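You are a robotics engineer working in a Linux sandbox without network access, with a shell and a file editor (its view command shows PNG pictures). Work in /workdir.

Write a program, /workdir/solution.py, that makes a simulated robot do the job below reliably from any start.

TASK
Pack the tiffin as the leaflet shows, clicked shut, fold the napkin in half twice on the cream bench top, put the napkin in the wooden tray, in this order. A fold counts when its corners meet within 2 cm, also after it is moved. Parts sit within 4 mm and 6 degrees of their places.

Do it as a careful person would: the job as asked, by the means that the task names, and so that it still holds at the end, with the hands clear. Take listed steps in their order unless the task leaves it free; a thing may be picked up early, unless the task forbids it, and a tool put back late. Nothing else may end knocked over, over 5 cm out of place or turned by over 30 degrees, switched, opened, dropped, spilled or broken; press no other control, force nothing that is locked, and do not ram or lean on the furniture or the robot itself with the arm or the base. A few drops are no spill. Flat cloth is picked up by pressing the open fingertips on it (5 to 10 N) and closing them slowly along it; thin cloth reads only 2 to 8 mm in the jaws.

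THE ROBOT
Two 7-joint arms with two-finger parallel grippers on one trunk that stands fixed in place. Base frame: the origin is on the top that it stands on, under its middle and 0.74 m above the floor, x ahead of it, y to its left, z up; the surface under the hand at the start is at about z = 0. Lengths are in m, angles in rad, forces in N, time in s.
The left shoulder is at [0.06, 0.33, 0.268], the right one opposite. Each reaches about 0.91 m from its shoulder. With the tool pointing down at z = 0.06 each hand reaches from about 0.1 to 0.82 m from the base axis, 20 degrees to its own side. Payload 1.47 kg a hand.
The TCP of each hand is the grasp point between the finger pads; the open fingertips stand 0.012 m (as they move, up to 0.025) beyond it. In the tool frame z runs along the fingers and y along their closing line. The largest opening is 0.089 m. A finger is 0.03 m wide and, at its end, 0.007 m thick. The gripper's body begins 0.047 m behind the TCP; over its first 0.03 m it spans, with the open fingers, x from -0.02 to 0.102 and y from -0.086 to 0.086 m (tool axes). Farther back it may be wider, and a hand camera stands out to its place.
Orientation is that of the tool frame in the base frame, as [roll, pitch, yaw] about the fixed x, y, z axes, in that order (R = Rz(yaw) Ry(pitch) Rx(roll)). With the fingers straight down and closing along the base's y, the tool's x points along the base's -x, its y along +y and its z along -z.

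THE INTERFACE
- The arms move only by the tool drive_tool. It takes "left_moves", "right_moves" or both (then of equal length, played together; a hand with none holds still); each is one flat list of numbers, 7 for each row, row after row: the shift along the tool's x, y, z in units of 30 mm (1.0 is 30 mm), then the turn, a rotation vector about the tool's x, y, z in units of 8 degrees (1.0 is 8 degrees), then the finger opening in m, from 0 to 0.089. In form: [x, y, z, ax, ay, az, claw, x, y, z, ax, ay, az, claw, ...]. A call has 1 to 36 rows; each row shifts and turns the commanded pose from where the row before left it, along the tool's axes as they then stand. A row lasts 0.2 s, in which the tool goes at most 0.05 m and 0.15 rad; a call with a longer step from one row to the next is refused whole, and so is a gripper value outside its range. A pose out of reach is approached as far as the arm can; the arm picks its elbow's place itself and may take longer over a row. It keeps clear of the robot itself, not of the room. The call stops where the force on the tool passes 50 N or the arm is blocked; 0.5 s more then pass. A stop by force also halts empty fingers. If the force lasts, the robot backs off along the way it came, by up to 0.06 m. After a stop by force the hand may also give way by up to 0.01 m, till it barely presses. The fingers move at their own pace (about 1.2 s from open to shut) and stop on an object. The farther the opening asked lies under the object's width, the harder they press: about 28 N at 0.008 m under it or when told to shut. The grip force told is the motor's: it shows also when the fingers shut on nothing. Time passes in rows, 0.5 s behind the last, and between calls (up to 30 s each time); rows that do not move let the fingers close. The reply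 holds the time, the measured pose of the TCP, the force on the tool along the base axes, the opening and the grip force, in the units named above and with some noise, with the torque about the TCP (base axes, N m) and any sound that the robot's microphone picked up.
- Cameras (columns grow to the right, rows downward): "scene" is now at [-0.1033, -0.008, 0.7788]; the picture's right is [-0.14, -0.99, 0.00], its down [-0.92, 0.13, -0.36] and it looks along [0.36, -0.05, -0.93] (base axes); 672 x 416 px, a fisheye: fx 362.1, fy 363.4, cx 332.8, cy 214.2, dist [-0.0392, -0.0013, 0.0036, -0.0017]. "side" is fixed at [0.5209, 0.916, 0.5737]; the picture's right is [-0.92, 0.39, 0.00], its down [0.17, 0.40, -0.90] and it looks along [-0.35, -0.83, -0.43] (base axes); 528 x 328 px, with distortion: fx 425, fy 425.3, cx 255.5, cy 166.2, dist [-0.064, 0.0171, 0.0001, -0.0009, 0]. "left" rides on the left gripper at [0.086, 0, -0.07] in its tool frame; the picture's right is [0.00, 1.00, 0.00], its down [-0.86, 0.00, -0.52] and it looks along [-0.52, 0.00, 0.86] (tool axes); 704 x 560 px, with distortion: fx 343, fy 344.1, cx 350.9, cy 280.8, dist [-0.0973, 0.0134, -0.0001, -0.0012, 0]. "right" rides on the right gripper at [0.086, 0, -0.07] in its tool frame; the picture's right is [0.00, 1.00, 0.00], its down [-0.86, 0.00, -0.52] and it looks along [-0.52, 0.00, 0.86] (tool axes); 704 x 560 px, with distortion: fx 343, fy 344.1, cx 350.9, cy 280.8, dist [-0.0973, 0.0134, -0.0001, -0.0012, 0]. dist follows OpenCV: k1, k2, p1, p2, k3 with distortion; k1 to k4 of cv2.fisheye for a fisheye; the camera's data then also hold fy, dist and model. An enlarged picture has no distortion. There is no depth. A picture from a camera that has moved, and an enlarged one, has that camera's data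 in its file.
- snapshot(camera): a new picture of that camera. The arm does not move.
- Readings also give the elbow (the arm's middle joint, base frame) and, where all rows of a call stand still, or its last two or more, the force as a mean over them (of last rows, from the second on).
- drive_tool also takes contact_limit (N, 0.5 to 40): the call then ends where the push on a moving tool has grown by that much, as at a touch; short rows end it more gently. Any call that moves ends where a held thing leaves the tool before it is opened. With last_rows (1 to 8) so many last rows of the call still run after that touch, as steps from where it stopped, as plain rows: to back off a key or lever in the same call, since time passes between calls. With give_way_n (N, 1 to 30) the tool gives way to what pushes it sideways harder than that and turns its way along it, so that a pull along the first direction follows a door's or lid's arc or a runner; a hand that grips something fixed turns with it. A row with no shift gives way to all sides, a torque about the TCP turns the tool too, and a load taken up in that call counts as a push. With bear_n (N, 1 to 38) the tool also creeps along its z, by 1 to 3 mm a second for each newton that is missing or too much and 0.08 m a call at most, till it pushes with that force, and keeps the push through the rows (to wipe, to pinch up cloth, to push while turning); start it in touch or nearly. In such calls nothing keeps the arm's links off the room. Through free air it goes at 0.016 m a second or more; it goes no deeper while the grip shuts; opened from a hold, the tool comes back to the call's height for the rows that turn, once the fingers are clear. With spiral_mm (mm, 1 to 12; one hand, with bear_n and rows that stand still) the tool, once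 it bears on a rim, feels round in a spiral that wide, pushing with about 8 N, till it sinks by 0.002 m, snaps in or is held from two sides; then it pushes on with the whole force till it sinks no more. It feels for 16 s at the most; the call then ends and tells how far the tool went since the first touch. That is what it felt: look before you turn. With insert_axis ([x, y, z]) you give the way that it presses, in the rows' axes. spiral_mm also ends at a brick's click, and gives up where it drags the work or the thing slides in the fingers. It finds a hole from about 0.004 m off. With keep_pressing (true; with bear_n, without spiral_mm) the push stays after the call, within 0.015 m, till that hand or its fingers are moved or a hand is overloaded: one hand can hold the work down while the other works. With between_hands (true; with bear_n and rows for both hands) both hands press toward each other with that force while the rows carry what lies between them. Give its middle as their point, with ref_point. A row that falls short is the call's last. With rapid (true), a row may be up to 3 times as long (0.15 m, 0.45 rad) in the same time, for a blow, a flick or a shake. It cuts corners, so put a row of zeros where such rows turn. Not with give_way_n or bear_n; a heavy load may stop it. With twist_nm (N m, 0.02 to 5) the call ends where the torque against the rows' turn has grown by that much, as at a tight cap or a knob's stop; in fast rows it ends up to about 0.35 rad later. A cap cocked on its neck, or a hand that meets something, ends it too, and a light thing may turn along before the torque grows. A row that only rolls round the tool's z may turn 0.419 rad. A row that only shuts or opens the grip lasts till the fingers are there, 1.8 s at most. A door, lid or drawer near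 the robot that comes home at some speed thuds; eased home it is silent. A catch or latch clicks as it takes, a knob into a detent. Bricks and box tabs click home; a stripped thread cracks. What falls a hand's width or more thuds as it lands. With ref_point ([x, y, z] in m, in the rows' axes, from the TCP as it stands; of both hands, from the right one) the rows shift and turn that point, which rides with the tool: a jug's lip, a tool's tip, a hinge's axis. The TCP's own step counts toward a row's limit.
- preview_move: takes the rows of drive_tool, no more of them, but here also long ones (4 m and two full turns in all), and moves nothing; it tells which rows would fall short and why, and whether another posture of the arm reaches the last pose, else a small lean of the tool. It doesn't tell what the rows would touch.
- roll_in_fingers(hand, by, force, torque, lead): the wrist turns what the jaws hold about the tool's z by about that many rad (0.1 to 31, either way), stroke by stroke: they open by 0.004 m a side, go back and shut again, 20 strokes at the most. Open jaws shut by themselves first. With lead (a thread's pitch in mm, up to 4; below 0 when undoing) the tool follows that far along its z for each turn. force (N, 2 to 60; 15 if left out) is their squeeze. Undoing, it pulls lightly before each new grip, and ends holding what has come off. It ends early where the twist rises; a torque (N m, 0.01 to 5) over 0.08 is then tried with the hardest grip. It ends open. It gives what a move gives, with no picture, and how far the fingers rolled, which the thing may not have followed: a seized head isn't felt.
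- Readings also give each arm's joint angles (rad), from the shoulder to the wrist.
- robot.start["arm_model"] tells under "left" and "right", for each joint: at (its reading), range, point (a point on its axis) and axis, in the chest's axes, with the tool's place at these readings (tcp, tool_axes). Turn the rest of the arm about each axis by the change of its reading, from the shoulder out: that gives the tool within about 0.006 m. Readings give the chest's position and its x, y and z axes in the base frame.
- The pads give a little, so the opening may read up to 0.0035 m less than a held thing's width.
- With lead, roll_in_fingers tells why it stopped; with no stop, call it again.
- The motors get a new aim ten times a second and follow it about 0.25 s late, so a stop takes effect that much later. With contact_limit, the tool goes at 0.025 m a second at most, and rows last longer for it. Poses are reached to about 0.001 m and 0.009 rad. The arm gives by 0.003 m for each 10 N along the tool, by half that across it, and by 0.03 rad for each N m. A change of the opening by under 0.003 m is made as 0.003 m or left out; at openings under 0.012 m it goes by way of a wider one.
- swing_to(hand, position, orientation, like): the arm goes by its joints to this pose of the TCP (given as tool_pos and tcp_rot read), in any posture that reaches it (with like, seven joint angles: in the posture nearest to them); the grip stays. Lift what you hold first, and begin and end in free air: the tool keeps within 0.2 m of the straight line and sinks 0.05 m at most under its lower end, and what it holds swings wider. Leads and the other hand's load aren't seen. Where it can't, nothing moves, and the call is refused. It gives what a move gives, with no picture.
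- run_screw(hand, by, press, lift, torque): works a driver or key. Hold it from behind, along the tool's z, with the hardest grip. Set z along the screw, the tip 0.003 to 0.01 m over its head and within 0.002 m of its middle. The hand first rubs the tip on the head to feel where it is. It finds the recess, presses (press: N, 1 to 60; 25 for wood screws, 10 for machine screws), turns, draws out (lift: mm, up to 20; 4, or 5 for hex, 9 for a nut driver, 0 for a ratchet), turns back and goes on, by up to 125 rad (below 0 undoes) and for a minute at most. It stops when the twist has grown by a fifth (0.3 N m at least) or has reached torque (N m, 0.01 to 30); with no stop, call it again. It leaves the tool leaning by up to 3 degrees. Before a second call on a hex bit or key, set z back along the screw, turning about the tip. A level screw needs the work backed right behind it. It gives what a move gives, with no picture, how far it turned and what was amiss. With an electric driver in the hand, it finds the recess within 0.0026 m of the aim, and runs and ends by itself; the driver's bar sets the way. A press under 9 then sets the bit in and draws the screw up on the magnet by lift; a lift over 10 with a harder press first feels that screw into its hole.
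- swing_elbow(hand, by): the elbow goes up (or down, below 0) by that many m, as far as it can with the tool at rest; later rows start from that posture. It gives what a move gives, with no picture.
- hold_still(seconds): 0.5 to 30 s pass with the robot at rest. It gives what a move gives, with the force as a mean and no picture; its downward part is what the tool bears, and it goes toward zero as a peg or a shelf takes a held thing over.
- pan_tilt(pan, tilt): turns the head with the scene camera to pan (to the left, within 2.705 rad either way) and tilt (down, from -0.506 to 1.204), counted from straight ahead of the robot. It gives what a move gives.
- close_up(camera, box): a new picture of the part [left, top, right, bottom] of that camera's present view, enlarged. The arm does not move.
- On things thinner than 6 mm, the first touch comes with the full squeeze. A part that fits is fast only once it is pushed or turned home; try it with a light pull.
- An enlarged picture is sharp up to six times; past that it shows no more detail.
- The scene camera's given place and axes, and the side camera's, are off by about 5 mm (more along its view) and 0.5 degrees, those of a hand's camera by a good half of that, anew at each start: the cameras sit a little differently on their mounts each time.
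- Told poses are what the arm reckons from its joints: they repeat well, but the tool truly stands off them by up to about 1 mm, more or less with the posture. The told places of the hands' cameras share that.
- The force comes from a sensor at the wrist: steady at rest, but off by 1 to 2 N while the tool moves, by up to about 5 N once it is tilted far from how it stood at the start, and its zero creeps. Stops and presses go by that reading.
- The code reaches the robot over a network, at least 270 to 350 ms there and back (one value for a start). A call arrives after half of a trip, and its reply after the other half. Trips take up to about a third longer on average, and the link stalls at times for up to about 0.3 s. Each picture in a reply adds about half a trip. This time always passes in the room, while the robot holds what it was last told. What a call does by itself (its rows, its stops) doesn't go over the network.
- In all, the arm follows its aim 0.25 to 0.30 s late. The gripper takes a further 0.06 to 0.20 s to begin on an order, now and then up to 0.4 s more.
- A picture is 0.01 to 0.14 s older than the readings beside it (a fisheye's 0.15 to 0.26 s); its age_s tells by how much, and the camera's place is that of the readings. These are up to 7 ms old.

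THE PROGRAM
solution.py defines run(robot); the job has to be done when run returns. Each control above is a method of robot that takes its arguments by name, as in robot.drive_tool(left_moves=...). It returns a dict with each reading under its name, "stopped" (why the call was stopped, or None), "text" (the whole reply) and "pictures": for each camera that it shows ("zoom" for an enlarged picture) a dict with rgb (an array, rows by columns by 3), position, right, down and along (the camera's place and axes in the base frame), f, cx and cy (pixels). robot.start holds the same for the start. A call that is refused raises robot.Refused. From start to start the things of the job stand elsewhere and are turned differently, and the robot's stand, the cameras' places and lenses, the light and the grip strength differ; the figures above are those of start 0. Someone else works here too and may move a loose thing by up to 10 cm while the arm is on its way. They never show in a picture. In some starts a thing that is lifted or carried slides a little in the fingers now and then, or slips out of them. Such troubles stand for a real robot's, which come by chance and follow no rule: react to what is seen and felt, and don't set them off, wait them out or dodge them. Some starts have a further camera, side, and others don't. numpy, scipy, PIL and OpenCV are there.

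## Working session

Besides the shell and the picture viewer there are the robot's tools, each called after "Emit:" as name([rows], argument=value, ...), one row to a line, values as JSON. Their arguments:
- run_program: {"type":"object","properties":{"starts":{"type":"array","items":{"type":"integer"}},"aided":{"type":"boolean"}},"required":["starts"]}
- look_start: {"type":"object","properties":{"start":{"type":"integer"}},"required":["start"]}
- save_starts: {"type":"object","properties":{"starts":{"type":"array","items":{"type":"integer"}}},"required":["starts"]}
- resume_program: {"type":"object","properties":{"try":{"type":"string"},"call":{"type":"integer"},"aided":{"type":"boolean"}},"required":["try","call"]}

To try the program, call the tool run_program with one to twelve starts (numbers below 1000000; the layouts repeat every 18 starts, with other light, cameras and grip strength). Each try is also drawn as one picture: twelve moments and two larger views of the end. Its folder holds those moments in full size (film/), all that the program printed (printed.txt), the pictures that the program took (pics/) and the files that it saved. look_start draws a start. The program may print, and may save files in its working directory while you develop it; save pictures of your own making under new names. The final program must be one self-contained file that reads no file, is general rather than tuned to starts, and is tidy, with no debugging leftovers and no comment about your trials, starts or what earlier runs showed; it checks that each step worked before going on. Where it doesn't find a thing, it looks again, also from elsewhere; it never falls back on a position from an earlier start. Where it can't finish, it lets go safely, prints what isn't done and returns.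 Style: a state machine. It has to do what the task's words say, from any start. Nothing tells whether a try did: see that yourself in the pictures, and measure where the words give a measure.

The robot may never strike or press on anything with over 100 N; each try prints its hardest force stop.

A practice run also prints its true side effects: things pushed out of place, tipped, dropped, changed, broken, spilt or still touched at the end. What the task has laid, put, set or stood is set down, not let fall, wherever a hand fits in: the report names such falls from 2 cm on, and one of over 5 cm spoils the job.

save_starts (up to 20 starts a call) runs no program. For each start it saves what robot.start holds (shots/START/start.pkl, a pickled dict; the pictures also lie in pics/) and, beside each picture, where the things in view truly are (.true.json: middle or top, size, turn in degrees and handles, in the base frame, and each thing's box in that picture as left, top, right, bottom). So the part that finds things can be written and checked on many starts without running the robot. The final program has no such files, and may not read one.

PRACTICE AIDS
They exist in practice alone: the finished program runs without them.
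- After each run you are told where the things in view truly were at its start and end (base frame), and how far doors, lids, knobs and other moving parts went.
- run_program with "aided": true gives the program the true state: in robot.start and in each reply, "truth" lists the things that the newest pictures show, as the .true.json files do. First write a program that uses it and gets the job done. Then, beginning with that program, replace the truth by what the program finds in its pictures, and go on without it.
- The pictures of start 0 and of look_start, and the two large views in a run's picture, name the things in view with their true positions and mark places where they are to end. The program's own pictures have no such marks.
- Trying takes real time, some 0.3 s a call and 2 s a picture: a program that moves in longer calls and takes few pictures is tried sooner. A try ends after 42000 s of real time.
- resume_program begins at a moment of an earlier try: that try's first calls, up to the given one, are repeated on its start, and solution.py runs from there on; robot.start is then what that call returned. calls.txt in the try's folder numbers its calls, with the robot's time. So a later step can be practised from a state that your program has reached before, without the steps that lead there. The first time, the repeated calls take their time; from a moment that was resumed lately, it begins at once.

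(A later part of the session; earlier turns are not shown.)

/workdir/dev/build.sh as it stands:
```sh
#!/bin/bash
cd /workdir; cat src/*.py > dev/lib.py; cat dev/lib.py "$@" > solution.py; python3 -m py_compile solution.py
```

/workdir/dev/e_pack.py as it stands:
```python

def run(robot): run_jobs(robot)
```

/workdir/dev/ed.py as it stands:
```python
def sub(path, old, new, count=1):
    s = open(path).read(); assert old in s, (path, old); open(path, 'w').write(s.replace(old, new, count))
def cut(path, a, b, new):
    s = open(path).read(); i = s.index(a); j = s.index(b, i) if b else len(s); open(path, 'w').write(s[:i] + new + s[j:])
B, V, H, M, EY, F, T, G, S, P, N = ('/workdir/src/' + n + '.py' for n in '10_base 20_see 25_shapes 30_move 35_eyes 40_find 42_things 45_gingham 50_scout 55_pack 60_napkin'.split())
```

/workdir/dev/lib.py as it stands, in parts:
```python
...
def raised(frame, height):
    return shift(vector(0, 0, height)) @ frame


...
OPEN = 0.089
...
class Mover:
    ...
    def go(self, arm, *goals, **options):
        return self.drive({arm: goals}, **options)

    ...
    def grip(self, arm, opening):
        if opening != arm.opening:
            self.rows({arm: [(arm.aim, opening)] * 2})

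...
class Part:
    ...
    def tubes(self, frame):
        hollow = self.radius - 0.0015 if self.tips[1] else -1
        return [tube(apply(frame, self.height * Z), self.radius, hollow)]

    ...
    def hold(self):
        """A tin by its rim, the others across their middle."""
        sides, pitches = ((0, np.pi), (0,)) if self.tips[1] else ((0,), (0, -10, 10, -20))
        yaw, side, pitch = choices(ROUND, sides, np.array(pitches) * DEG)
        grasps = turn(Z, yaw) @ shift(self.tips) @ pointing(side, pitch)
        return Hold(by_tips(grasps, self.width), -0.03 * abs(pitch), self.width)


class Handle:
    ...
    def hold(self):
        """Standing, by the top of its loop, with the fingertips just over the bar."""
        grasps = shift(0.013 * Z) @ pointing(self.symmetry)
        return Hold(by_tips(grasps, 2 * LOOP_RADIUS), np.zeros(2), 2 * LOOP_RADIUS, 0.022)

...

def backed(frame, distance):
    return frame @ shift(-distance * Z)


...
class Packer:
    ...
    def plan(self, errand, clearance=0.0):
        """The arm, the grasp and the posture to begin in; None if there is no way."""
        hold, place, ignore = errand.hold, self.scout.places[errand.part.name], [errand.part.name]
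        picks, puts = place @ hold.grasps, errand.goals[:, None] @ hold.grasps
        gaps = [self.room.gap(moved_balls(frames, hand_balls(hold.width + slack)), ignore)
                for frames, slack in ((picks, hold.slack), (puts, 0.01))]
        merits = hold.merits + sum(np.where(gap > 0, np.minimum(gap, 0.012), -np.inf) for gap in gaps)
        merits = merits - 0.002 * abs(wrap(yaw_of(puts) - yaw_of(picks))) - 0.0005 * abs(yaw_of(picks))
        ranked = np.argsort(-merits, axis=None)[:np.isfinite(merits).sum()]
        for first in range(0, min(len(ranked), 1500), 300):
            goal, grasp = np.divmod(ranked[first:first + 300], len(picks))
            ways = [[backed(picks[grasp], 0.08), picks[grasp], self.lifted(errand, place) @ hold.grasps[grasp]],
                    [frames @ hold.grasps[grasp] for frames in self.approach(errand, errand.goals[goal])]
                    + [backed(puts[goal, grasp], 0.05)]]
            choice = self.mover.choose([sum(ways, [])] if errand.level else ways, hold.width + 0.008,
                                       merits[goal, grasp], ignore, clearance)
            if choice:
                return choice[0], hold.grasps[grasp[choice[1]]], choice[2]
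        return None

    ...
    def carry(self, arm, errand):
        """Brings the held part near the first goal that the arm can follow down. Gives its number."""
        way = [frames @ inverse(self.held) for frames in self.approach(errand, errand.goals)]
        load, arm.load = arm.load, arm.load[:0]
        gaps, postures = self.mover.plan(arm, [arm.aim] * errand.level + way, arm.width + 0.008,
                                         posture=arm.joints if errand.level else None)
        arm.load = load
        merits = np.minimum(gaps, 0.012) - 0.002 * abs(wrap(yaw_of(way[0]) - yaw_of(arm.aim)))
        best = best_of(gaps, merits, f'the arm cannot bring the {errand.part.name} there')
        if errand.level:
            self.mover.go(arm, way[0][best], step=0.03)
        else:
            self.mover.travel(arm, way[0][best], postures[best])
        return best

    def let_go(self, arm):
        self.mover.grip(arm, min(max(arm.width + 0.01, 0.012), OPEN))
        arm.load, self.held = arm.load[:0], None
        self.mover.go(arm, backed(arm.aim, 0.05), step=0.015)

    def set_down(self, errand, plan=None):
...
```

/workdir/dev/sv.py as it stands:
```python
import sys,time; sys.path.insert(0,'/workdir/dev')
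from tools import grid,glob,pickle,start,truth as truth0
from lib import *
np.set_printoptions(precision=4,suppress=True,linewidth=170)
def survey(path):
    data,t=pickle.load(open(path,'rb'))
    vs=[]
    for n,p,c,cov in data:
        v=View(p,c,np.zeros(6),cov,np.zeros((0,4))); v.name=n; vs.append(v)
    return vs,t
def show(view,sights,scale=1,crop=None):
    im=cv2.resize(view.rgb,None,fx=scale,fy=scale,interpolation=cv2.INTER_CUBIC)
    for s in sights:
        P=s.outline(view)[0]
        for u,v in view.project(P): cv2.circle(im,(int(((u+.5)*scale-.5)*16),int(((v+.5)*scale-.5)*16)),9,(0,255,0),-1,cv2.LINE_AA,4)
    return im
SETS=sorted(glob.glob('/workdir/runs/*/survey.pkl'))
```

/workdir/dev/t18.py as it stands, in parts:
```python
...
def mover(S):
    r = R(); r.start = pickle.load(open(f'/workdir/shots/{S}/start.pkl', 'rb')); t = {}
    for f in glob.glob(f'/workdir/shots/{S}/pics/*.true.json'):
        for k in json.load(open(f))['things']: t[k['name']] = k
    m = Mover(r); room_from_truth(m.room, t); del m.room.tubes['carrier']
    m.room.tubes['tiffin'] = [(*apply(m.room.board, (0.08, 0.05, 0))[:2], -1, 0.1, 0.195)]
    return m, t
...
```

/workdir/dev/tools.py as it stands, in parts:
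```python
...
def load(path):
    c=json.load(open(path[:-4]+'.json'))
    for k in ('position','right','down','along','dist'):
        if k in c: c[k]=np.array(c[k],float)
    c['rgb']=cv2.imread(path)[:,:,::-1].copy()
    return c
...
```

```bash
cd /workdir && cat src/60_napkin.py src/45_gingham.py
```

```text
# ------------------------------------------------------ folding the napkin
# A hem's frame lies in its middle, with x across the cloth. A pin is the place between the
# fingertips, with x out toward the hem. Ways are rows of (across, height) in a hem's frame.

CORNERS = upright((0, -SIDE / 2), 0), upright((0, SIDE / 2), -np.pi / 2)
SIDES = (-1, -1), (1, 1), (1, -1)
HALF, NIP, SPREAD_DEPTH = 0.128, 0.032, 0.048
END_DEPTH, END_INSET, END_NIP = 0.026, 0.062, 0.042
CREASE_DEPTH, CREASE_NIP = 0.032, 0.05
HANG = (-0.06, 0.3)
SPREAD = [(-0.06, 0.26), (0.215, 0.05)]
ALOFT = (0.15, 0.2)
FOLD = [(0.19, 0.15), (0.045, 0.03), (0.022, 0.008)]
STOW = [(0.19, 0.17), (0.185, 0.135), (0.045, 0.025), (CREASE_DEPTH, 0.012)]


def pin_on(hem, across, height=0.0, roll=0.0, aside=0.0):
    return hem @ upright(vector(across, aside, height), np.pi) @ turn(Y, roll)


def pin_at(corner, index, depth):
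    """Where to pinch the edge that runs off a hem's first or second corner."""
    hem = raised(corner.pose, -corner.pose[2, 3]) @ inverse(CORNERS[index])
    return pin_on(hem, depth, aside=(2 * index - 1) * HALF)


def hem_between(first, second):
    return upright((first + second) * [0.5, 0.5, 0], heading(second - first) - np.pi / 2)


def jaws(pin, side, width=0.0, height=0.0, roll=0.0, lag=0.0):
    """The tool pose with the fingertips along the pin's x; with a lag of 1 the inner one is on the pin."""
    frame = raised(pin, height) @ turn(Y, roll) @ shift(vector(lag * width / 2, 0))
    return by_tips(frame @ pointing(side * np.pi / 2), width)


def eased(arm, pin):
    """The pin leaning toward a far shoulder and away from the other arm's column; level on the bench."""
    point = place_of(pin)
    inward, off = (arm.shoulder - point) * [1, 1, 0], (point - arm.shoulder * [1, -1, 0]) * [1, 1, 0]
    lean = (unit(inward) * np.clip(3 * (norm(inward) - 0.45), 0, 0.6)[..., None]
            + unit(off) * np.clip(3 * (0.24 - norm(off)), 0, 0.25)[..., None])
    return shift(point) @ spin(np.cross(Z, lean) * np.clip(point[..., 2:] / 0.05 - 0.3, 0, 1)) @ turn_of(pin)


class Folder:
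    """Spreads the napkin, folds it and carries it."""

    def __init__(self, mover, eyes):
        self.mover, self.eyes, self.room = mover, eyes, mover.room
        self.sites = {}

    def pinch(self, holds, width, **manner):
        """Bears on the cloth at each hand's pin and side, and closes the fingers along it."""
        def poses(opening, height):
            return {arm: jaws(*hold, opening, height, **manner) for arm, hold in holds.items()}
        self.mover.drive({arm: [poses(width, 0.03)[arm], poses(width, 0.006)[arm]] for arm in holds}, step=0.018)
        widths = [width] * 7 + [*np.linspace(width, 0.012, int(width / 0.004)), 0, 0, 0]
        self.mover.rows({arm: [(poses(some, 0.006)[arm], some) for some in widths] for arm in holds}, bear_n=7.5)
        self.mover.rows({arm: [(goal, 0)] * 3 for arm, goal in poses(0, 0.008).items()})
        self.note('w', [arm.width for arm in holds])
        if min(arm.width for arm in holds) < 0.001:
            raise Setback('the fingers closed on no cloth')

    def midway(self, camera, corner, index):
        """The corner once more, by the stripes halfway along its edge in an enlarged picture."""
        origin = (0.115, 0.001)[::1 - 2 * index]
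        middle = apply(corner.pose, (*np.add(origin, 0.03), 0))
        return Gingham(self.eyes.close_up(camera, middle, 0.06), middle, 0.08).face(corner.pose, corner.hems, origin)

    def look_down(self, point, radius, distance, height=0.002):
        self.mover.rest(self.mover.left)
        view = self.eyes.look_at(self.mover.right, point, radius, distance)
        return Gingham(view, point, radius, height)

    def inspect(self):
        """Looks down on the napkin. Gives its picture and its flat corners."""
        gingham = self.look_down(self.middle, 0.27, 0.42)
        self.middle = gingham.cloth().mean(0) * [1, 1, 0]
        return gingham, [corner for corner in gingham.corners()[:4] if corner.score > 0.65]

    def over_site(self, site, sides, points, half=HALF):
        """Both arms' ways along the points, so far to either side of the site's middle."""
        splay = np.maximum(HALF - half, 0) / 0.15
        return [[jaws(eased(arm, pin_on(site, *point, aside=end * half) @ turn(X, end * splay)), side)
                 for point in points] for arm, end, side in zip(self.mover.arms, (-1, 1), sides)]

    def over_pins(self, pins, sides, heights):
        return [[jaws(eased(arm, raised(pin, height)), side, NIP) for height in heights]
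                for arm, pin, side in zip(self.mover.arms, pins, sides)]

    def best_site(self, sides):
        """Where the spread sheet has most room, with the hands' cameras on these sides."""
        outline = np.vstack([rectangle(0.085 * X, half, SIDE / 2, 12)[:, :3] for half in (0.09, 0.03)])
        x, y, yaw = choices(np.arange(0.14, 0.48, 0.015), self.room.tray[1, 3] + np.arange(0.1, 0.6, 0.015),
                            np.arange(-160, -30, 10) * DEG)
        sites = upright(vector(x, y), yaw)
        sites = sites[self.room.free_top(apply(sites, 0.085 * X)) > 0.08]
        room = np.minimum(self.room.free_top(apply(sites, outline)).min(1), 0.02)
        sites, room = sites[np.argsort(-room)[:600]], np.sort(room)[::-1][:600]
        gaps = self.mover.plan_both(self.over_site(sites, sides, [HANG, *SPREAD, ALOFT, *FOLD]), NIP)[0]
        merits = np.where(gaps > 0, np.minimum(gaps, 0.02) + room + 0.02, -1)
        return sites[merits.argmax()], merits.max()

    def both(self, ways, **options):
        return self.mover.drive(dict(zip(self.mover.arms, ways)), **options)

    def round_trip(self, site, sides, pins, points):
        """Both arms' ways from the site to the pins, and back along the points with the cloth."""
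        ways = zip(self.over_site(site, sides, [HANG]), self.over_pins(pins, sides, (0.2, 0, 0.2)),
                   self.over_site(site, sides, points[:1], np.minimum(apart(*pins) / 2, HALF)),
                   self.over_site(site, sides, points))
        return [sum(way, []) for way in ways]

    def reach_for(self, pins, merits, points, ignore):
        """Brings both hands over the best of these pairs of pins, by way of the site. Gives its number."""
        mover, plans = self.mover, []
        for sides in SIDES:
            site, merit = self.sites.get(sides) or self.sites.setdefault(sides, self.best_site(sides))
            gaps = mover.plan_both(self.over_pins(pins, sides, [0]), NIP + 0.006, ignore)[0]
            some = np.argsort(np.where(gaps > 0, -merits - np.minimum(gaps, 0.02), np.inf))[:300]
            gaps, postures = mover.plan_both(self.round_trip(site, sides, pins[:, some], points), NIP, ignore)
            plans += [(merit + merits[i] + 3 * min(gap, 0.012), i, site, sides, posture)
                      for i, gap, posture in zip(some, gaps, postures) if gap > 0.002 and merit > 0]
        if not plans:
            raise Setback('the hands find no room to take the napkin')
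        _, best, self.site, self.sides, postures = max(plans, key=lambda plan: plan[0])
        mover.rest(mover.left)
        mover.rows({arm: [(arm.aim, NIP)] * 2 for arm in mover.arms})
        for i in (1, 0):
            mover.travel(mover.arms[i], self.over_site(self.site, self.sides, [HANG])[i][0], postures[i])
        self.note('site', mm(self.site[:2, 3]), round(yaw_of(self.site) / DEG), self.sides)
        self.both(self.over_pins(pins[:, best], self.sides, [0.2, 0.12]))
        return best

    def move_along(self, points, **options):
        return self.both(self.over_site(self.site, self.sides, points, self.half), **options)

    def trail(self, pins, points):
        """Pinches the napkin, draws it taut at the first point and lays it down along the others."""
        arms = self.mover.arms
        self.pinch(dict(zip(arms, zip(pins, self.sides))), NIP)
        self.both(self.over_pins(pins, self.sides, [0.2]), step=0.03)
        self.half = min(apart(*pins) / 2, HALF - 0.005)
        self.move_along(points[:1], step=0.03)
        self.half = HALF + 0.015
        taut = self.move_along(points[:1], step=0.001, contact_limit=2.5)
        span = norm(np.subtract(*(apply(arm.pose, finger_length(0) * Z) for arm in arms)))
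        self.half = min(span / 2 - 0.002, HALF + 0.003)
        self.note('hang', taut, round(span / 2, 4))
        self.move_along(points, step=0.015)
        onward = points[-1][0] + np.sign(points[-1][0] - points[-2][0]) * 0.012, points[-1][1]
        ways = self.over_site(self.site, self.sides, [onward], self.half)
        self.mover.rows({arm: [(arm.aim, 0.012), *[(way[0], NIP)] * 4] for arm, way in zip(arms, ways)})
        self.move_along([(onward[0], 0.1), ALOFT, HANG])
        self.middle = apply(self.site, 0.1 * X)
        return taut

    def spread(self, gingham, corners, ignore):
        """Hangs the napkin from two points at its edge, a little below two corners if it can, and lays it out."""
        dice, points = np.random.default_rng(0), gingham.rim(0.02)
        ends = dice.choice(points[self.room.free_top(points, ignore) > 0.02], (2, 150000))
        across = ends[1] - ends[0]
        keep = (norm(across) > 0.11) & (norm(across) < 0.32) & (abs(wrap(heading(across) + 0.5)) < 2)
        ends, across = ends[:, keep], across[keep]
        twists, leans = dice.uniform([[[-0.7]], [[-0.15]]], [[[0.7]], [[0.45]]], (2, 2, len(across)))
        pins = upright(ends, heading(across) + np.pi / 2 + twists) @ turn(X, leans * [[-1], [1]])
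        deep = gingham.at(apply(pins, (SPREAD_DEPTH - 0.012) * X), gingham.mask().astype(np.float32))
        merits = np.minimum(norm(across), 0.25) + (0.02 * deep - 0.01 * twists ** 2 - 0.06 * leans ** 2).sum(0)
        for i, some in enumerate(pins):
            ideals = [pin_at(corner, i, SPREAD_DEPTH) for corner in corners]
            misses = [np.hypot(2 * apart(some, ideal), 0.1 * wrap(yaw_of(some) - yaw_of(ideal))) for ideal in ideals]
            merits -= np.min([np.full_like(merits, 0.2), *misses], axis=0)
        keep = np.argsort(-merits)[:2500]
        pins = pins[:, keep]
        points = [HANG, *SPREAD]
        self.trail(pins[:, self.reach_for(pins, merits[keep], points, ignore)], points)

    def first_fold(self, pair):
        """Lifts the napkin by the middles of two edges, so that its halves hang together, and lays it down."""
        points = [ALOFT, *FOLD]
        *leans, inset = choices((0, 0.2, 0.4), (0, 0.2, 0.4), (0, 0.012))
        manners = [shift(vector(0, end * inset)) @ turn(X, end * lean) for end, lean in zip((-1, 1), leans)]
        pins = np.array([pin_at(corner, i, SIDE / 2) @ manners[i] for i, corner in enumerate(pair)])
        best = self.reach_for(pins, -0.03 * sum(leans) - 0.5 * inset, points, ())
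        held = [self.midway(arm.name, corner, i) for i, (arm, corner) in enumerate(zip(self.mover.arms, pair))]
        self.note('mid', [round(float(k.score), 2) for k in held], mm([apply(inverse(a.pose), place_of(pin_at(b, i, SIDE / 2)))[:2] for i, (a, b) in enumerate(zip(pair, held))]), [l[best] for l in leans])
        self.trail([pin_at(corner, i, SIDE / 2) @ manners[i][best] for i, corner in enumerate(held)], points)
        self.sheet = self.site
        self.look_down(apply(self.site, 0.085 * X), 0.2, 0.32)
        self.note('done')

    def take(self, way, pins, sides, width, roll, merits, complaint, ignore=()):
        """Sweeps the edge at the best of the pins into the fingers, to go on that way. Gives the arm and the choice."""
        way = [jaws(pins, sides, width, 0.1, lag=1), jaws(pins, sides, width, lag=1), *way]
        arm, best, posture = self.mover.choose(way, width, merits, complaint, ignore)
        self.mover.grip(arm, width)
        self.mover.travel(arm, way[0][best], posture)
        self.pinch({arm: (pins[best], sides[best])}, width, roll=roll, lag=1)
        return arm, best

    def second_fold(self):
        """Pinches both layers at one end and lays them on the other end."""
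        corners = np.array([place_of(top.pose) + place_of(low.pose) for top, low in zip(self.tops, self.unders)]) / 2
        ends, sides = choices((0, 1), (1, -1))
        hems = upright(corners * [1, 1, 0], yaw_of(self.sheet)) @ upright(END_INSET * X, np.array([1, -1]) * np.pi / 2)
        pins, landings = pin_on(hems[ends], END_DEPTH), pin_on(hems[1 - ends], END_DEPTH)
        heights = np.sin(np.linspace(0, np.pi, 9)[1:])
        shares = (1 - np.cos(np.linspace(0, np.pi, 9)[1:])) / 2
        arc = [jaws(shift(share * (place_of(landings) - place_of(pins))) @ pins, sides, 0, 0.01 + 0.105 * height)
               for share, height in zip(shares, heights)]
        arm, best = self.take(arc + [jaws(landings, -sides, 0.06, 0.01)], pins, sides, END_NIP, 2 * DEG, 0,
                              'there is no room for the second fold')
        self.mover.go(arm, *[goals[best] for goals in arc], step=0.015)
        self.note('over', arm.name, ends[best], sides[best])
        self.mover.rows({arm: [(arm.aim, width) for width in (0.02, 0.04, 0.06, 0.075, 0.075, 0.075)]})
        self.mover.lift(arm, 0.1)
        end = ends[best]
        self.crease = hems[1 - end] @ upright(SIDE / 2 * X, np.pi)
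        self.middle = apply(self.crease, 0.075 * X)
        gingham = self.look_down(self.middle, 0.14, 0.28, 0.004)
        self.top = gingham.face(self.tops[1 - end].pose, self.unders[end].hems[::-1])
        self.note('done2', round(float(self.top.score), 2), mm(gingham.overhang(self.top)), mm(apply(inverse(self.sheet), place_of(self.top.pose))[:2]))
        x, y, _ = local(self.crease, gingham.cloth())
        self.crease = self.crease @ shift((np.quantile(x[abs(y) < 0.03], 0.005), 0))
        self.note('crease', mm(np.quantile(x[abs(y) < 0.03], 0.005)))

    def stow(self):
        """Takes the folded napkin by its thick crease and trails it into the tray."""
        yaws, sides = choices(np.arange(4) * np.pi / 2, (1, -1))
        places = self.room.tray @ turn(Z, yaws) @ shift((-0.064, 0, TRAY_FLOOR))
        creases = np.broadcast_to(self.crease, places.shape)
        way = [jaws(pin_on(creases, *point), sides) for point in ((0.05, 0.07), (0.09, 0.18))]
        way += [jaws(pin_on(places, *point), sides) for point in STOW]
        arm, best = self.take(way + [jaws(pin_on(places, CREASE_DEPTH), sides, 0.04, 0.012)], pin_on(creases, CREASE_DEPTH),
                              sides, CREASE_NIP, 2.5 * DEG, -0.004 * abs(wrap(yaw_of(places) - yaw_of(creases))),
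                              'there is no way to the tray')
        self.mover.go(arm, *[goals[best] for goals in way[:3]], step=0.025)
        self.note('hung', arm.name)
        self.mover.go(arm, *[goals[best] for goals in way[3:]], step=0.012)
        pin = pin_on(places[best], *STOW[-1])
        self.mover.rows({arm: [(jaws(pin, sides[best], width), width) for width in (0.012, 0.025, 0.04, 0.04, 0.04)]})
        self.mover.lift(arm, 0.1)
        self.middle = apply(places[best], 0.075 * X)
        gingham = self.look_down(self.middle, 0.14, 0.28, TRAY_FLOOR + 0.004)
        top = gingham.face(places[best] @ inverse(self.crease) @ self.top.pose, self.top.hems)
        self.note('done3', round(float(top.score), 2), mm(gingham.overhang(top)))

# ------------------------------------------------------- seeing the napkin

SIDE = 0.30
PERIOD, STRIPE = 0.0311, 0.0105
FIRST_STRIPE = {'red': 0.0, 'white': 0.0202}
HEMS = list(product(FIRST_STRIPE, repeat=2))


def disc(size):
    return cv2.getStructuringElement(cv2.MORPH_ELLIPSE, (size, size))


def stripes_in(image, white):
    """1 on narrow bands that are redder than what lies around them, else 0, whatever the shade."""
    red, green, blue = np.moveaxis(np.log(cv2.GaussianBlur(image, (0, 0), 0.7) / white + 0.08), -1, 0)
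    redness = np.maximum(red - green - np.maximum(green - blue, 0), -0.05).astype(np.float32)
    ground = cv2.morphologyEx(cv2.GaussianBlur(redness, (0, 0), 1.5), cv2.MORPH_OPEN, disc(19))
    return np.clip((redness - cv2.blur(np.minimum(ground, 0.06), (9, 9)) - 0.045) / 0.06, 0, 1)


def on_stripe(distance, hem):
    return abs((distance - FIRST_STRIPE[hem] + PERIOD / 2) % PERIOD - PERIOD / 2) < STRIPE / 2


def corner_pattern(x, y, hems, size=0.062, margin=0.034, outside=0.25):
    """The napkin's corner, lying in the quarter of positive x and y: stripes 1, white and bench below 0."""
    near = (x < size) & (y < size) & (x > -margin) & (y > -margin)
    cloth = np.where(on_stripe(x, hems[0]) | on_stripe(y, hems[1]), 1.0, -1.0)
    return near * np.where((x > 0) & (y > 0), cloth, -outside)


@dataclass
class Corner:
    """A corner of the napkin: its hems run along the pose's x and y; hems tells the colour of each."""
    pose: np.ndarray
    hems: tuple
    score: float

    def precedes(self, other):
        """Whether the other one can be the next corner along this one's y."""
        return self.hems[0] == other.hems[1] and self.hems[1] != other.hems[0]


class Gingham:
    """The napkin's stripes as seen from above."""

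    def __init__(self, view, centre, reach, height=0.002):
        self.grid = level_grid(centre - reach, centre + reach, height, 0.0015)
        image, seen = view.flattened(self.grid)
        self.values, self.seen = (stripes_in(image, view.white) * seen).astype(np.float32), seen.astype(np.float32)

    def at(self, points, image=None):
        image = self.values if image is None else image
        return sample(image, (points[..., :2] - self.grid[0, 0, :2]) / 0.0015)

    def mask(self):
        stripes = cv2.morphologyEx((self.values > 0.5).astype(np.uint8), cv2.MORPH_OPEN, np.ones((2, 2)))
        filled = cv2.morphologyEx(stripes, cv2.MORPH_CLOSE, disc(21))
        _, labels, stats, _ = cv2.connectedComponentsWithStats(filled)
        return labels == 1 + stats[1:, cv2.CC_STAT_AREA].argmax() if len(stats) > 1 else filled > 0

    def cloth(self):
        """The points that the napkin covers."""
        return self.grid[self.mask()]

    def rim(self, depth):
        """Points all round the napkin, so far inside its outline."""
        inner = cv2.distanceTransform(self.mask().astype(np.uint8), cv2.DIST_L2, 5) * 0.0015 > depth
        pixels = np.vstack(cv2.findContours(inner.astype(np.uint8), cv2.RETR_EXTERNAL, cv2.CHAIN_APPROX_NONE)[0])
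        return self.grid[pixels[::6, 0, 1], pixels[::6, 0, 0]] * [1, 1, 0]

    def slide(self, frame, own, weights, reach, swing):
        """The pose near this one at which the weighted points gather the most, and that sum."""
        shifts = level_grid((-reach, -reach), (reach * 1.01, reach * 1.01), 0, reach / 3).reshape(-1, 1, 3)
        frames = frame @ turn(Z, np.linspace(-swing, swing, 7))
        scores = self.at(apply(frames, own)[:, None] + shifts) @ weights
        turned, shifted = np.unravel_index(scores.argmax(), scores.shape)
        return shift(shifts[shifted, 0]) @ frames[turned], scores.max()

    def settle(self, frame, hems):
        """The corner that fits best near this pose. Its score is 1 for a flat corner on a bare top."""
        own = level_grid((-0.034, -0.034), (0.062, 0.062), 0, 0.0013).reshape(-1, 3)
        weights, seen = corner_pattern(own[:, 0], own[:, 1], hems), self.at(apply(frame, own), self.seen) > 0.5
        parts = [seen & part for part in (weights == 1, weights == -1, (own[:, :2] < -0.003).any(1))]
        weights = sum(factor * part / max(part.sum(), 600) for factor, part in zip((1, -1, -2), parts))
        frame, score = self.slide(frame, own, weights, 0.003, 4 * DEG)
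        return Corner(frame, hems, score)

    def face(self, frame, hems, origin=(0.001, 0.001), reach=0.014):
        """The top layer's corner near this pose, by a square of its stripes alone; scored by the least flat patch."""
        own = level_grid(origin, np.add(origin, 0.055), 0, 0.0013).reshape(-1, 3)
        signs = corner_pattern(own[:, 0], own[:, 1], hems, size=1)
        own = own - own.mean(0)
        frame = frame @ shift(np.add(origin, 0.0275))
        for reach, swing in ((reach, 12 * DEG), (0.004, 3 * DEG), (0.0015, 1 * DEG)):
            frame = self.slide(frame, own, signs - signs.mean(), reach, swing)[0]
        values, patches = self.at(apply(frame, own)), (own[:, :2] > 0) @ [1, 2]
        score = min(values[(patches == i) & (signs > 0)].mean() - values[(patches == i) & (signs < 0)].mean()
                    for i in range(4))
        return Corner(frame @ shift(-np.add(origin, 0.0275)), hems, score)

    def overhang(self, corner):
        """How far the lower layers stand out beyond the two hems of this corner."""
        x, y, _ = local(corner.pose, self.cloth())
        return np.array([-np.quantile(np.r_[one[abs(other - 0.02) < 0.03], 0.05], 0.005)
                         for one, other in ((x, y), (y, x))])

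    def search(self, kinds, yaws):
        found = [self.settle(frame, hems) for hems in kinds
                 for _, frame in find_pattern(self.values, self.grid, lambda x, y: corner_pattern(x, y, hems), 0.088,
                                              yaws, count=5)]
        return sorted(found, key=lambda corner: -corner.score)

    def corner_near(self, frame, kinds, reach):
        found = self.search(kinds, yaw_of(frame) + np.arange(-24, 25, 6) * DEG)
        return next((corner for corner in found if apart(corner.pose, frame) < 1.4 * reach), Corner(frame, kinds[0], 0))

    def corners(self):
        """The corners that lie flat and free, the clearest first."""
        kept = []
        for corner in self.search(HEMS, np.arange(0, 360, 6) * DEG):
            if all(apart(corner.pose, other.pose) > 0.05 for other in kept):
                kept.append(corner)
        return kept
```

```bash
cd /workdir && PYTHONPATH=dev python3 - <<'E'
from ed import *
sub(T, "hollow = self.radius - 0.0015 if", "hollow = self.radius - 0.003 if")
sub(P, "(puts, 0.01))]", "(puts, RELEASE))]")
sub(P, "ways, hold.width + 0.008,", "ways, hold.width + RELEASE,")
sub(P, "way, arm.width + 0.008,", "way, arm.width + RELEASE,")
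sub(P, "def backed(frame, distance):", "RELEASE = 0.005    # how much the fingers open to let go; there is little room for them inside a tin\n\n\ndef backed(frame, distance):")
sub(P, """        self.mover.grip(arm, min(max(arm.width + 0.01, 0.012), OPEN))
        arm.load, self.held = arm.load[:0], None
        self.mover.go(arm, backed(arm.aim, 0.05), step=0.015)
""", """        self.mover.grip(arm, min(max(arm.width + RELEASE, 0.012), OPEN))
        arm.load, self.held = arm.load[:0], None
        self.mover.go(arm, withdrawn(arm.aim), step=0.012)
""")
sub(P, "+ [backed(puts[goal, grasp], 0.05)]]", "+ [withdrawn(puts[goal, grasp])]]")
sub(P, "@dataclass\nclass Errand", '''def withdrawn(frame):
    """Straight up from this tool pose, or back along the fingers where they lie flatter."""
    return np.where(frame[..., 2:3, 2:3] < -0.9, raised(frame, 0.05), backed(frame, 0.05))


@dataclass
class Errand''')
E
cat dev/t20.py | head -50; dev/build.sh dev/x_common.py dev/x_pack.py dev/e_pack.py
```

```text
# offline: plan every part in every layout from the truth
from sv import *
import os,time
exec(open('/workdir/dev/x_common.py').read())
import lib; lib.mm = mm
class R:
    Refused=Exception
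    def __init__(s,S): s.start=start(S)
def world(S):
    m=Mover(R(S)); t=truth0(S); C=room_from_truth(m.room,t); del m.room.tubes['tiffin']; m.room.front=apply(m.room.leaflet,0.15*X)[0]+0.02
    k=Scout(m,None); p=Packer(m,None,k); k.record_carrier(C); m.rest=lambda a:None
    for part in PARTS:
        q=t.get({'cover':'steel cover','handle':'carrying handle','spoon':'tiffin spoon'}.get(part.name,part.name))
        if q is None: print('[no',part.name,']',end=''); continue
        if part is HANDLE: f=upright([*q['centre'][:2],0],q['yaw']*DEG)@LYING@shift(-0.0185*Z); f[2,3]=q['centre'][2]+0.003
        elif part is SPOON: f=upright([*q['centre'][:2],0.013],(q['yaw']+90)*DEG)@shift(-0.005*X)
        else: f=shift([*q['centre'][:2],0.009])
        k.record(part,f)
    return m,k,p,t

if __name__=='__main__':
  for S in map(int,sys.argv[1:]):
    m,k,p,t=world(S); print(S,end=' ')
    def show(errand,plan=None):
        plan=plan or p.plan(errand); part=errand.part
        if not plan: print(f'{part.name}:FAIL',end=' '); return errand.goals[0]
        arm,g,post=plan; a=k.places[part.name]@g
        print(f'{part.name[:2]}:{arm.name[0]}{yaw_of(a)/DEG:.0f}'+(f'/{np.arccos(-a[2,2])/DEG:.0f}' if a[2,2]>-0.999 else '')+'F'*int(abs(post[4])>1.6),end=' ')
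        return errand.goals[len(errand.goals)//2*(len(errand.goals)>30)]
    p.set_down=show
    for part in PARTS:
        if part is HANDLE: p.stand_handle()
        if part is SPOON:
            t0=time.time(); p.note=lambda *a: print(*a,end=' '); p.park(); print(f'({time.time()-t0:.0f}s)',end=' '); k.places.pop('carrier')
        if part in (HANDLE,SPOON) or os.environ.get('ALL'): show(p.errand(part))
        k.forget(part); k.seated[part.name]=shift(part.seat); k.record_carrier(k.carrier)
    print(flush=True)
```

```bash
cd /workdir/dev && sed -i 's/p.set_down=show/p.set_down=show; k.search=lambda parts,first=None: k.record(HANDLE, m.room.board@shift((0.03,-0.05,BOARD_TOP))); p.note=lambda *a: None/' t20.py && (ALL=1 timeout 560 python3 t20.py 0 1 2 3 4 5 6 7 8 > /tmp/a.txt 2>&1 & ALL=1 timeout 560 python3 t20.py 9 10 11 12 13 14 15 16 17 > /tmp/b.txt 2>&1; wait); cut -c1-230 /tmp/a.txt /tmp/b.txt
```

```text
0 ye:l-45 gr:l-15 re:l0 sa:l-105 pi:l-15/10 sa:l-120 pi:l0 co:l0 ha:l152/9F ha:l0 site [422, 215, 9] -15 ca:l-47 (1s) sp:l90/55 
1 ye:l90 gr:l-60 re:l-45 sa:l-45/10 pi:l45/10 sa:l-135 pi:r30 co:l0 ha:l38/9F ha:l-2 site [416, 310, 9] -77 ca:l89 (0s) sp:l-92/55 
2 ye:l-30 gr:l0 re:l0 sa:l-105 pi:l30 sa:l-30/10 pi:l0 co:l0 ha:l-20/9 ha:l0 site [420, 515, 9] -30 ca:l-31 (0s) sp:l-90/55 
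3 ye:l-75 gr:l-45 re:l-30 sa:l-105 pi:l-30 sa:l-30/10 pi:l-15 co:l0 ha:l176/9F ha:l0 site [420, 515, 9] -60 ca:l-71 (0s) sp:l-90/55 
4 ye:l60 gr:l30 re:l15 sa:l-0/10 pi:l15/10 sa:l-45 pi:l0F co:l0 ha:l-26/17 ha:l0 site [422, 315, 9] 15 ca:l55 (1s) sp:l-90/55 
5 ye:l75 gr:l45 re:l30 sa:l-90/20F pi:l150 sa:l30/10F pi:l15F co:l0 ha:l-37/9 ha:l0 site [420, 515, 9] -105 ca:l76 (0s) sp:l-94/55 
6 ye:l-60 gr:l-30 re:l-15 sa:l-30/10 pi:l-30/10 sa:l45 pi:l0 co:l0 ha:l12/9F ha:l0 site [414, 214, 9] 120 ca:l-65 (0s) sp:l90/55 
7 ye:l0 gr:l0 re:l0 sa:l75 pi:l30 sa:l-75/10F pi:l0 co:l0 ha:l117/17 ha:l0 site [420, 515, 9] -180 ca:l-6 (0s) sp:l-90/55 
8 ye:l0 gr:l0 re:l0 sa:l90 pi:l30 sa:l60/10 pi:l-0/10 co:l0 ha:l-36/17F ha:l0 site [420, 515, 9] -180 ca:l-3 (0s) sp:l-88/55 
9 ye:l-30 gr:l0 re:l0 sa:l-105 pi:l-30 sa:l-30/10 pi:l60F co:l0 ha:l145/15F ha:l0 site [420, 515, 9] -30 ca:l-26 (0s) sp:l-92/55 
10 ye:l-15 gr:l0 re:l0 sa:l-45/10 pi:l-0/10 sa:l-90 pi:l0F co:l0 ha:l33/17F ha:l1 site [420, 315, 9] -14 ca:l-10 (0s) sp:l-89/55 
11 ye:l0 gr:l0 re:l0 sa:l-45/10 pi:l-0/10 sa:l-90 pi:l0F co:l0 ha:l23/17 ha:l0 site [422, 315, 9] 0 ca:l-7 (0s) sp:l-90/55 
12 ye:l0 gr:l0 re:l0 sa:l-30/10 pi:l-0/10 sa:l-75 pi:l0F co:l0 ha:l-5/17 ha:l0 site [422, 315, 9] 0 ca:l0 (0s) sp:l-90/55 
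13 ye:l0 gr:l0 re:l0 sa:l-90 pi:l30 sa:l-30/10 pi:l0 co:l0 ha:l68/17 ha:l0 site [420, 515, 9] 0 ca:l0 (0s) sp:l-90/55 
14 ye:l75 gr:l45 re:l30 sa:l-45 pi:l30 sa:l45/10F pi:l15 co:l0 ha:l161/15 ha:l0 site [420, 515, 9] -105 ca:l84 (0s) sp:l-90/65 
15 ye:l60 gr:l30 re:l15 sa:l-30 pi:l-150 sa:l-15F pi:l30/10 co:l0 ha:l-77/9 ha:l0 site [420, 515, 9] 15 ca:l69 (2s) sp:l-90/55 
16 ye:l-15 gr:l0 re:l0 sa:l-105 pi:l0 sa:l-30/10 pi:l-0/10 co:l0 ha:l-106/17 ha:l0 site [420, 515, 9] -30 ca:l-24 (0s) sp:l-90/55 
17 ye:l75 gr:l45 re:l30 sa:l30/10F pi:l30 sa:l45/10F pi:l15 co:l0 ha:l136/9F ha:l0 site [370, 565, 9] -105 ca:l78 (0s) sp:l-90/55 
```

Emit:
run_program(starts=[1,4,8,15,17], aided=true)

```text
start 1: the program ran to its end; ended at 790 s after 418 calls; force stops 0; side effects: none; picture: runs/084_start1/film.png
truly, at the start (base frame, m): tiffin carrier middle [0.271, 0.029, 0.077], turned -91.0 degrees; yellow tin middle [0.462, 0.327, 0.029], turned -92.0 degrees; green tin middle [0.457, 0.207, 0.029], turned -92.0 degrees; red tin middle [0.345, 0.332, 0.029], turned -92.0 degrees; pickle pot middle [0.257, 0.372, 0.022], turned -92.0 degrees; steel cover middle [0.336, 0.185, 0.022], turned 90.0 degrees; tiffin spoon middle [0.206, 0.372, 0.066], turned -92.0 degrees; salt pot middle [0.254, 0.308, 0.027], turned -92.0 degrees; pickle lid middle [0.251, 0.245, 0.016], turned 88.0 degrees; carrying handle middle [0.156, 0.197, 0.014], turned 128.0 degrees; salt lid middle [0.249, 0.177, 0.016], turned 88.0 degrees; napkin middle [0.356, -0.18, 0.014], its own corners [[0.338, -0.231, 0.001], [0.256, -0.178, 0.03], [0.315, -0.033, 0.001], [0.505, -0.216, 0.003]], 41% lying open; cream bench top top [0.332, -0.075, 0.0], turned 90.0 degrees;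 napkin tray top [0.317, -0.454, 0.005], turned -84.0 degrees; leaflet middle [0.603, -0.175, 0.133], turned -87.0 degrees; yellow chopping board middle [0.345, 0.272, 0.023], turned -92.0 degrees
truly, at the end (base frame, m): tiffin carrier middle [0.397, 0.298, 0.086], turned -80.0 degrees; yellow tin middle [0.417, 0.312, 0.034], turned -83.0 degrees; green tin middle [0.416, 0.312, 0.07], turned -83.0 degrees; red tin middle [0.418, 0.313, 0.106], turned -81.0 degrees; pickle pot middle [0.419, 0.313, 0.103], turned -80.0 degrees; steel cover middle [0.417, 0.313, 0.135], turned 102.0 degrees; tiffin spoon middle [0.428, 0.244, 0.066], turned 10.0 degrees; salt pot middle [0.341, 0.298, 0.031], turned 173.0 degrees; pickle lid middle [0.419, 0.313, 0.112], turned 99.0 degrees; carrying handle middle [0.417, 0.312, 0.173], turned 100.0 degrees; salt lid middle [0.341, 0.298, 0.046], turned 69.0 degrees; napkin middle [0.356, -0.18, 0.014], its own corners [[0.338, -0.231, 0.001], [0.256, -0.178, 0.03], [0.315, -0.033, 0.001], [0.505, -0.216, 0.003]], 41% lying open; cream bench top top [0.332, -0.075, 0.0], turned 90.0 degrees; napkin tray top [0.317, -0.454, 0.005], turned -84.0 degrees; yellow t-shirt middle [0.63, 0.379, 0.032], its own corners (two of the hem, then the upper outer ends) [[0.551, 0.375, 0.001], [0.623, 0.383, 0.001], [0.679, 0.281, 0.001], [0.575, 0.456, 0.001]], the middle of its top edge [0.714, 0.356, 0.005], 21% lying open; yellow chopping board middle [0.345, 0.272, 0.023], turned -92.0 degrees
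SETBACK green tin the green tin is no longer where it was
SETBACK spoon the carrier is not to be seen
SETBACK spoon the spoon is not to be seen

start 4: the program ran to its end; ended at 138 s after 57 calls; force stops 0; side effects: tiffin dal is still touched; picture: runs/084_start4/film.png
truly, at the start (base frame, m): tiffin carrier middle [0.328, 0.012, 0.077], turned 55.0 degrees; yellow tin middle [0.467, 0.335, 0.029], turned -90.0 degrees; green tin middle [0.467, 0.215, 0.029], turned -90.0 degrees; red tin middle [0.35, 0.335, 0.029], turned -90.0 degrees; pickle pot middle [0.26, 0.372, 0.022], turned -90.0 degrees; steel cover middle [0.35, 0.215, 0.022], turned -90.0 degrees; tiffin spoon middle [0.209, 0.37, 0.066], turned -90.0 degrees; salt pot middle [0.26, 0.308, 0.027], turned -90.0 degrees; pickle lid middle [0.26, 0.245, 0.016], turned 90.0 degrees; carrying handle middle [0.113, 0.197, 0.007], turned -28.0 degrees; salt lid middle [0.26, 0.177, 0.016], turned 90.0 degrees; napkin middle [0.356, -0.179, 0.015], its own corners [[0.338, -0.231, 0.001], [0.256, -0.178, 0.03], [0.315, -0.034, 0.006], [0.496, -0.2, 0.0]], 40% lying open; cream bench top top [0.332, -0.075, 0.0], turned 90.0 degrees; napkin tray top [0.312, -0.454, 0.005], turned -92.0 degrees; leaflet middle [0.592, -0.15, 0.133], turned -95.0 degrees; yellow chopping board middle [0.352, 0.275, 0.023], turned -90.0 degrees
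truly, at the end (base frame, m): tiffin carrier middle [0.328, 0.012, 0.077], turned 55.0 degrees; yellow tin middle [0.135, 0.236, 0.036], turned -168.0 degrees; green tin middle [0.467, 0.215, 0.029], turned -90.0 degrees; red tin middle [0.35, 0.335, 0.029], turned -90.0 degrees; pickle pot middle [0.26, 0.372, 0.022], turned -90.0 degrees; steel cover middle [0.35, 0.215, 0.022], turned -90.0 degrees; tiffin spoon middle [0.209, 0.37, 0.066], turned -90.0 degrees; salt pot middle [0.26, 0.308, 0.027], turned -90.0 degrees; pickle lid middle [0.26, 0.245, 0.016], turned 90.0 degrees; carrying handle middle [0.107, 0.211, 0.009], turned -12.0 degrees; salt lid middle [0.26, 0.177, 0.016], turned 90.0 degrees; napkin middle [0.356, -0.179, 0.015], its own corners [[0.338, -0.231, 0.001], [0.256, -0.178, 0.03], [0.315, -0.034, 0.006], [0.496, -0.2, 0.0]], 40% lying open; cream bench top top [0.332, -0.075, 0.0], turned 90.0 degrees; napkin tray top [0.312, -0.454, 0.005], turned -92.0 degrees; yellow chopping board middle [0.352, 0.275, 0.023], turned -90.0 degrees
SETBACK yellow tin it slipped out of the fingers
SETBACK yellow tin the hands find no way to move the yellow tin
SETBACK yellow tin the hands find no way to move the yellow tin

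start 8: the program ran to its end; ended at 667 s after 377 calls; force stops 0; side effects: none; picture: runs/084_start8/film.png
truly, at the start (base frame, m): tiffin carrier middle [0.311, 0.247, 0.077], turned 177.0 degrees; yellow tin middle [0.456, 0.579, 0.029], turned -6.0 degrees; green tin middle [0.466, 0.393, 0.029], turned -22.0 degrees; red tin middle [0.337, 0.558, 0.029], turned -2.0 degrees; pickle pot middle [0.25, 0.57, 0.022], turned -88.0 degrees; steel cover middle [0.346, 0.416, 0.022], turned -88.0 degrees; tiffin spoon middle [0.199, 0.566, 0.066], turned -88.0 degrees; salt pot middle [0.253, 0.506, 0.027], turned -88.0 degrees; pickle lid middle [0.255, 0.443, 0.016], turned 92.0 degrees; carrying handle middle [0.112, 0.441, 0.007], turned -34.0 degrees; salt lid middle [0.257, 0.375, 0.016], turned 92.0 degrees; napkin middle [0.355, 0.021, 0.014], its own corners [[0.338, -0.031, 0.001], [0.256, 0.022, 0.03], [0.315, 0.167, 0.001], [0.493, 0.004, 0.0]], 40% lying open; cream bench top top [0.332, 0.125, 0.0], turned 90.0 degrees; napkin tray top [0.315, -0.224, 0.005], turned -90.0 degrees; leaflet middle [0.579, 0.043, 0.133], turned -85.0 degrees; red tape gun middle [0.241, 0.939, 0.029], turned 10.0 degrees
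truly, at the end (base frame, m): tiffin carrier middle [0.403, 0.524, 0.086], turned -177.0 degrees; yellow tin middle [0.416, 0.503, 0.034], turned -8.0 degrees; green tin middle [0.416, 0.502, 0.07], turned -51.0 degrees; red tin middle [0.416, 0.501, 0.106], turned -1.0 degrees; pickle pot middle [0.416, 0.501, 0.102], turned -86.0 degrees; steel cover middle [0.416, 0.5, 0.135], turned -86.0 degrees; tiffin spoon middle [0.345, 0.501, 0.066], turned -87.0 degrees; salt pot middle [0.412, 0.581, 0.031], turned -86.0 degrees; carrying handle middle [0.415, 0.502, 0.173], turned 2.0 degrees; salt lid middle [0.412, 0.581, 0.046], turned 94.0 degrees; napkin middle [0.355, 0.021, 0.014], its own corners [[0.338, -0.031, 0.001], [0.256, 0.022, 0.03], [0.315, 0.167, 0.001], [0.493, 0.004, 0.0]], 40% lying open; cream bench top top [0.332, 0.125, 0.0], turned 90.0 degrees; napkin tray top [0.315, -0.224, 0.005], turned -90.0 degrees; yellow chopping board middle [0.346, 0.476, 0.023], turned -88.0 degrees; yellow t-shirt middle [0.63, 0.58, 0.032], its own corners (two of the hem, then the upper outer ends) [[0.551, 0.575, 0.001], [0.623, 0.583, 0.001], [0.679, 0.481, 0.001], [0.575, 0.656, 0.001]], the middle of its top edge [0.714, 0.557, 0.005], 21% lying open
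SETBACK handle the fingers met something on the way to the handle

start 15: the program ran to its end; ended at 436 s after 243 calls; force stops 0; side effects: none; picture: runs/084_start15/film.png
truly, at the start (base frame, m): tiffin carrier middle [0.364, 0.229, 0.077], turned 69.0 degrees; yellow tin middle [0.467, 0.535, 0.029], turned -90.0 degrees; green tin middle [0.467, 0.415, 0.029], turned -90.0 degrees; red tin middle [0.35, 0.535, 0.029], turned -90.0 degrees; pickle pot middle [0.26, 0.572, 0.022], turned -90.0 degrees; steel cover middle [0.35, 0.415, 0.022], turned -90.0 degrees; tiffin spoon middle [0.209, 0.57, 0.066], turned -90.0 degrees; salt pot middle [0.26, 0.508, 0.027], turned -90.0 degrees; pickle lid middle [0.247, 0.419, 0.016], turned 20.0 degrees; carrying handle middle [0.141, 0.475, 0.007], turned 103.0 degrees; salt lid middle [0.224, 0.358, 0.016], turned 88.0 degrees; napkin middle [0.356, 0.02, 0.014], its own corners [[0.338, -0.031, 0.001], [0.256, 0.02, 0.026], [0.322, 0.168, 0.001], [0.48, -0.002, 0.001]], 40% lying open; cream bench top top [0.332, 0.125, 0.0], turned 90.0 degrees; napkin tray top [0.313, -0.199, 0.005], turned -80.0 degrees; leaflet middle [0.58, 0.026, 0.133], turned -91.0 degrees; red tape gun middle [0.241, 0.939, 0.029], turned 10.0 degrees
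truly, at the end (base frame, m): tiffin carrier middle [0.364, 0.229, 0.077], turned 69.0 degrees; yellow tin middle [0.341, 0.227, 0.025], turned -81.0 degrees; green tin middle [0.341, 0.227, 0.061], turned -82.0 degrees; red tin middle [0.342, 0.228, 0.097], turned -80.0 degrees; pickle pot middle [0.344, 0.229, 0.094], turned -97.0 degrees; steel cover middle [0.35, 0.415, 0.022], turned -90.0 degrees; tiffin spoon middle [0.209, 0.57, 0.066], turned -90.0 degrees; salt pot middle [0.412, 0.198, 0.022], turned -81.0 degrees; pickle lid middle [0.344, 0.229, 0.103], turned -31.0 degrees; carrying handle middle [0.141, 0.475, 0.007], turned 103.0 degrees; salt lid middle [0.412, 0.198, 0.037], turned 97.0 degrees; napkin middle [0.356, 0.02, 0.014], its own corners [[0.338, -0.031, 0.001], [0.256, 0.02, 0.026], [0.322, 0.168, 0.001], [0.48, -0.002, 0.001]], 40% lying open; cream bench top top [0.332, 0.125, 0.0], turned 90.0 degrees; napkin tray top [0.313, -0.199, 0.005], turned -80.0 degrees; leaflet middle [0.58, 0.026, 0.133], turned -91.0 degrees; yellow chopping board middle [0.352, 0.475, 0.023], turned -90.0 degrees
SETBACK red tin the red tin is no longer where it was
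SETBACK pickle lid the pickle lid does not sit in its place
SETBACK pickle lid the hands find no way to move the pickle lid
SETBACK pickle lid the hands find no way to move the pickle lid

start 17: the program ran to its end; ended at 464 s after 246 calls; force stops 1, the hardest at 50 N; side effects: none; picture: runs/084_start17/film.png
truly, at the start (base frame, m): tiffin carrier middle [0.309, 0.25, 0.077], turned -102.0 degrees; yellow tin middle [0.417, 0.585, 0.029], turned -90.0 degrees; green tin middle [0.417, 0.465, 0.029], turned -90.0 degrees; red tin middle [0.307, 0.613, 0.029], turned 103.0 degrees; pickle pot middle [0.21, 0.622, 0.022], turned -90.0 degrees; steel cover middle [0.307, 0.505, 0.022], turned -91.0 degrees; tiffin spoon middle [0.159, 0.62, 0.066], turned -90.0 degrees; salt pot middle [0.206, 0.509, 0.027], turned -4.0 degrees; pickle lid middle [0.295, 0.403, 0.016], turned 152.0 degrees; carrying handle middle [0.098, 0.454, 0.012], turned -44.0 degrees; salt lid middle [0.21, 0.427, 0.016], turned 90.0 degrees; napkin middle [0.306, 0.07, 0.015], its own corners [[0.288, 0.019, 0.001], [0.206, 0.072, 0.03], [0.262, 0.203, 0.031], [0.458, 0.036, 0.003]], 39% lying open; cream bench top top [0.282, 0.175, 0.0], turned 90.0 degrees; napkin tray top [0.264, -0.183, 0.005], turned -85.0 degrees; leaflet middle [0.555, 0.062, 0.133], turned -91.0 degrees; wooden tray middle [0.264, -0.183, 0.011], turned -85.0 degrees
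truly, at the end (base frame, m): tiffin carrier middle [0.309, 0.25, 0.077], turned -102.0 degrees; yellow tin middle [0.333, 0.256, 0.025], turned -81.0 degrees; green tin middle [0.334, 0.256, 0.061], turned -87.0 degrees; red tin middle [0.333, 0.256, 0.097], turned 107.0 degrees; pickle pot middle [0.335, 0.256, 0.094], turned -88.0 degrees; steel cover middle [0.307, 0.505, 0.022], turned -91.0 degrees; tiffin spoon middle [0.159, 0.62, 0.066], turned -90.0 degrees; salt pot middle [0.257, 0.272, 0.022], turned -46.0 degrees; pickle lid middle [0.335, 0.256, 0.103], turned 154.0 degrees; carrying handle middle [0.098, 0.454, 0.012], turned -44.0 degrees; salt lid middle [0.257, 0.272, 0.037], turned 46.0 degrees; napkin middle [0.306, 0.07, 0.015], its own corners [[0.288, 0.019, 0.001], [0.206, 0.072, 0.03], [0.262, 0.203, 0.031], [0.458, 0.036, 0.003]], 39% lying open; cream bench top top [0.282, 0.175, 0.0], turned 90.0 degrees; napkin tray top [0.264, -0.183, 0.005], turned -85.0 degrees; leaflet middle [0.555, 0.062, 0.133], turned -91.0 degrees; yellow chopping board middle [0.302, 0.525, 0.023], turned -90.0 degrees
SETBACK green tin a move fell short (stopped in row 10 (left hand): the force 
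SETBACK pickle lid the pickle lid does not sit in its place
SETBACK pickle lid the hands find no way to move the pickle lid
SETBACK pickle lid the hands find no way to move the pickle lid
```

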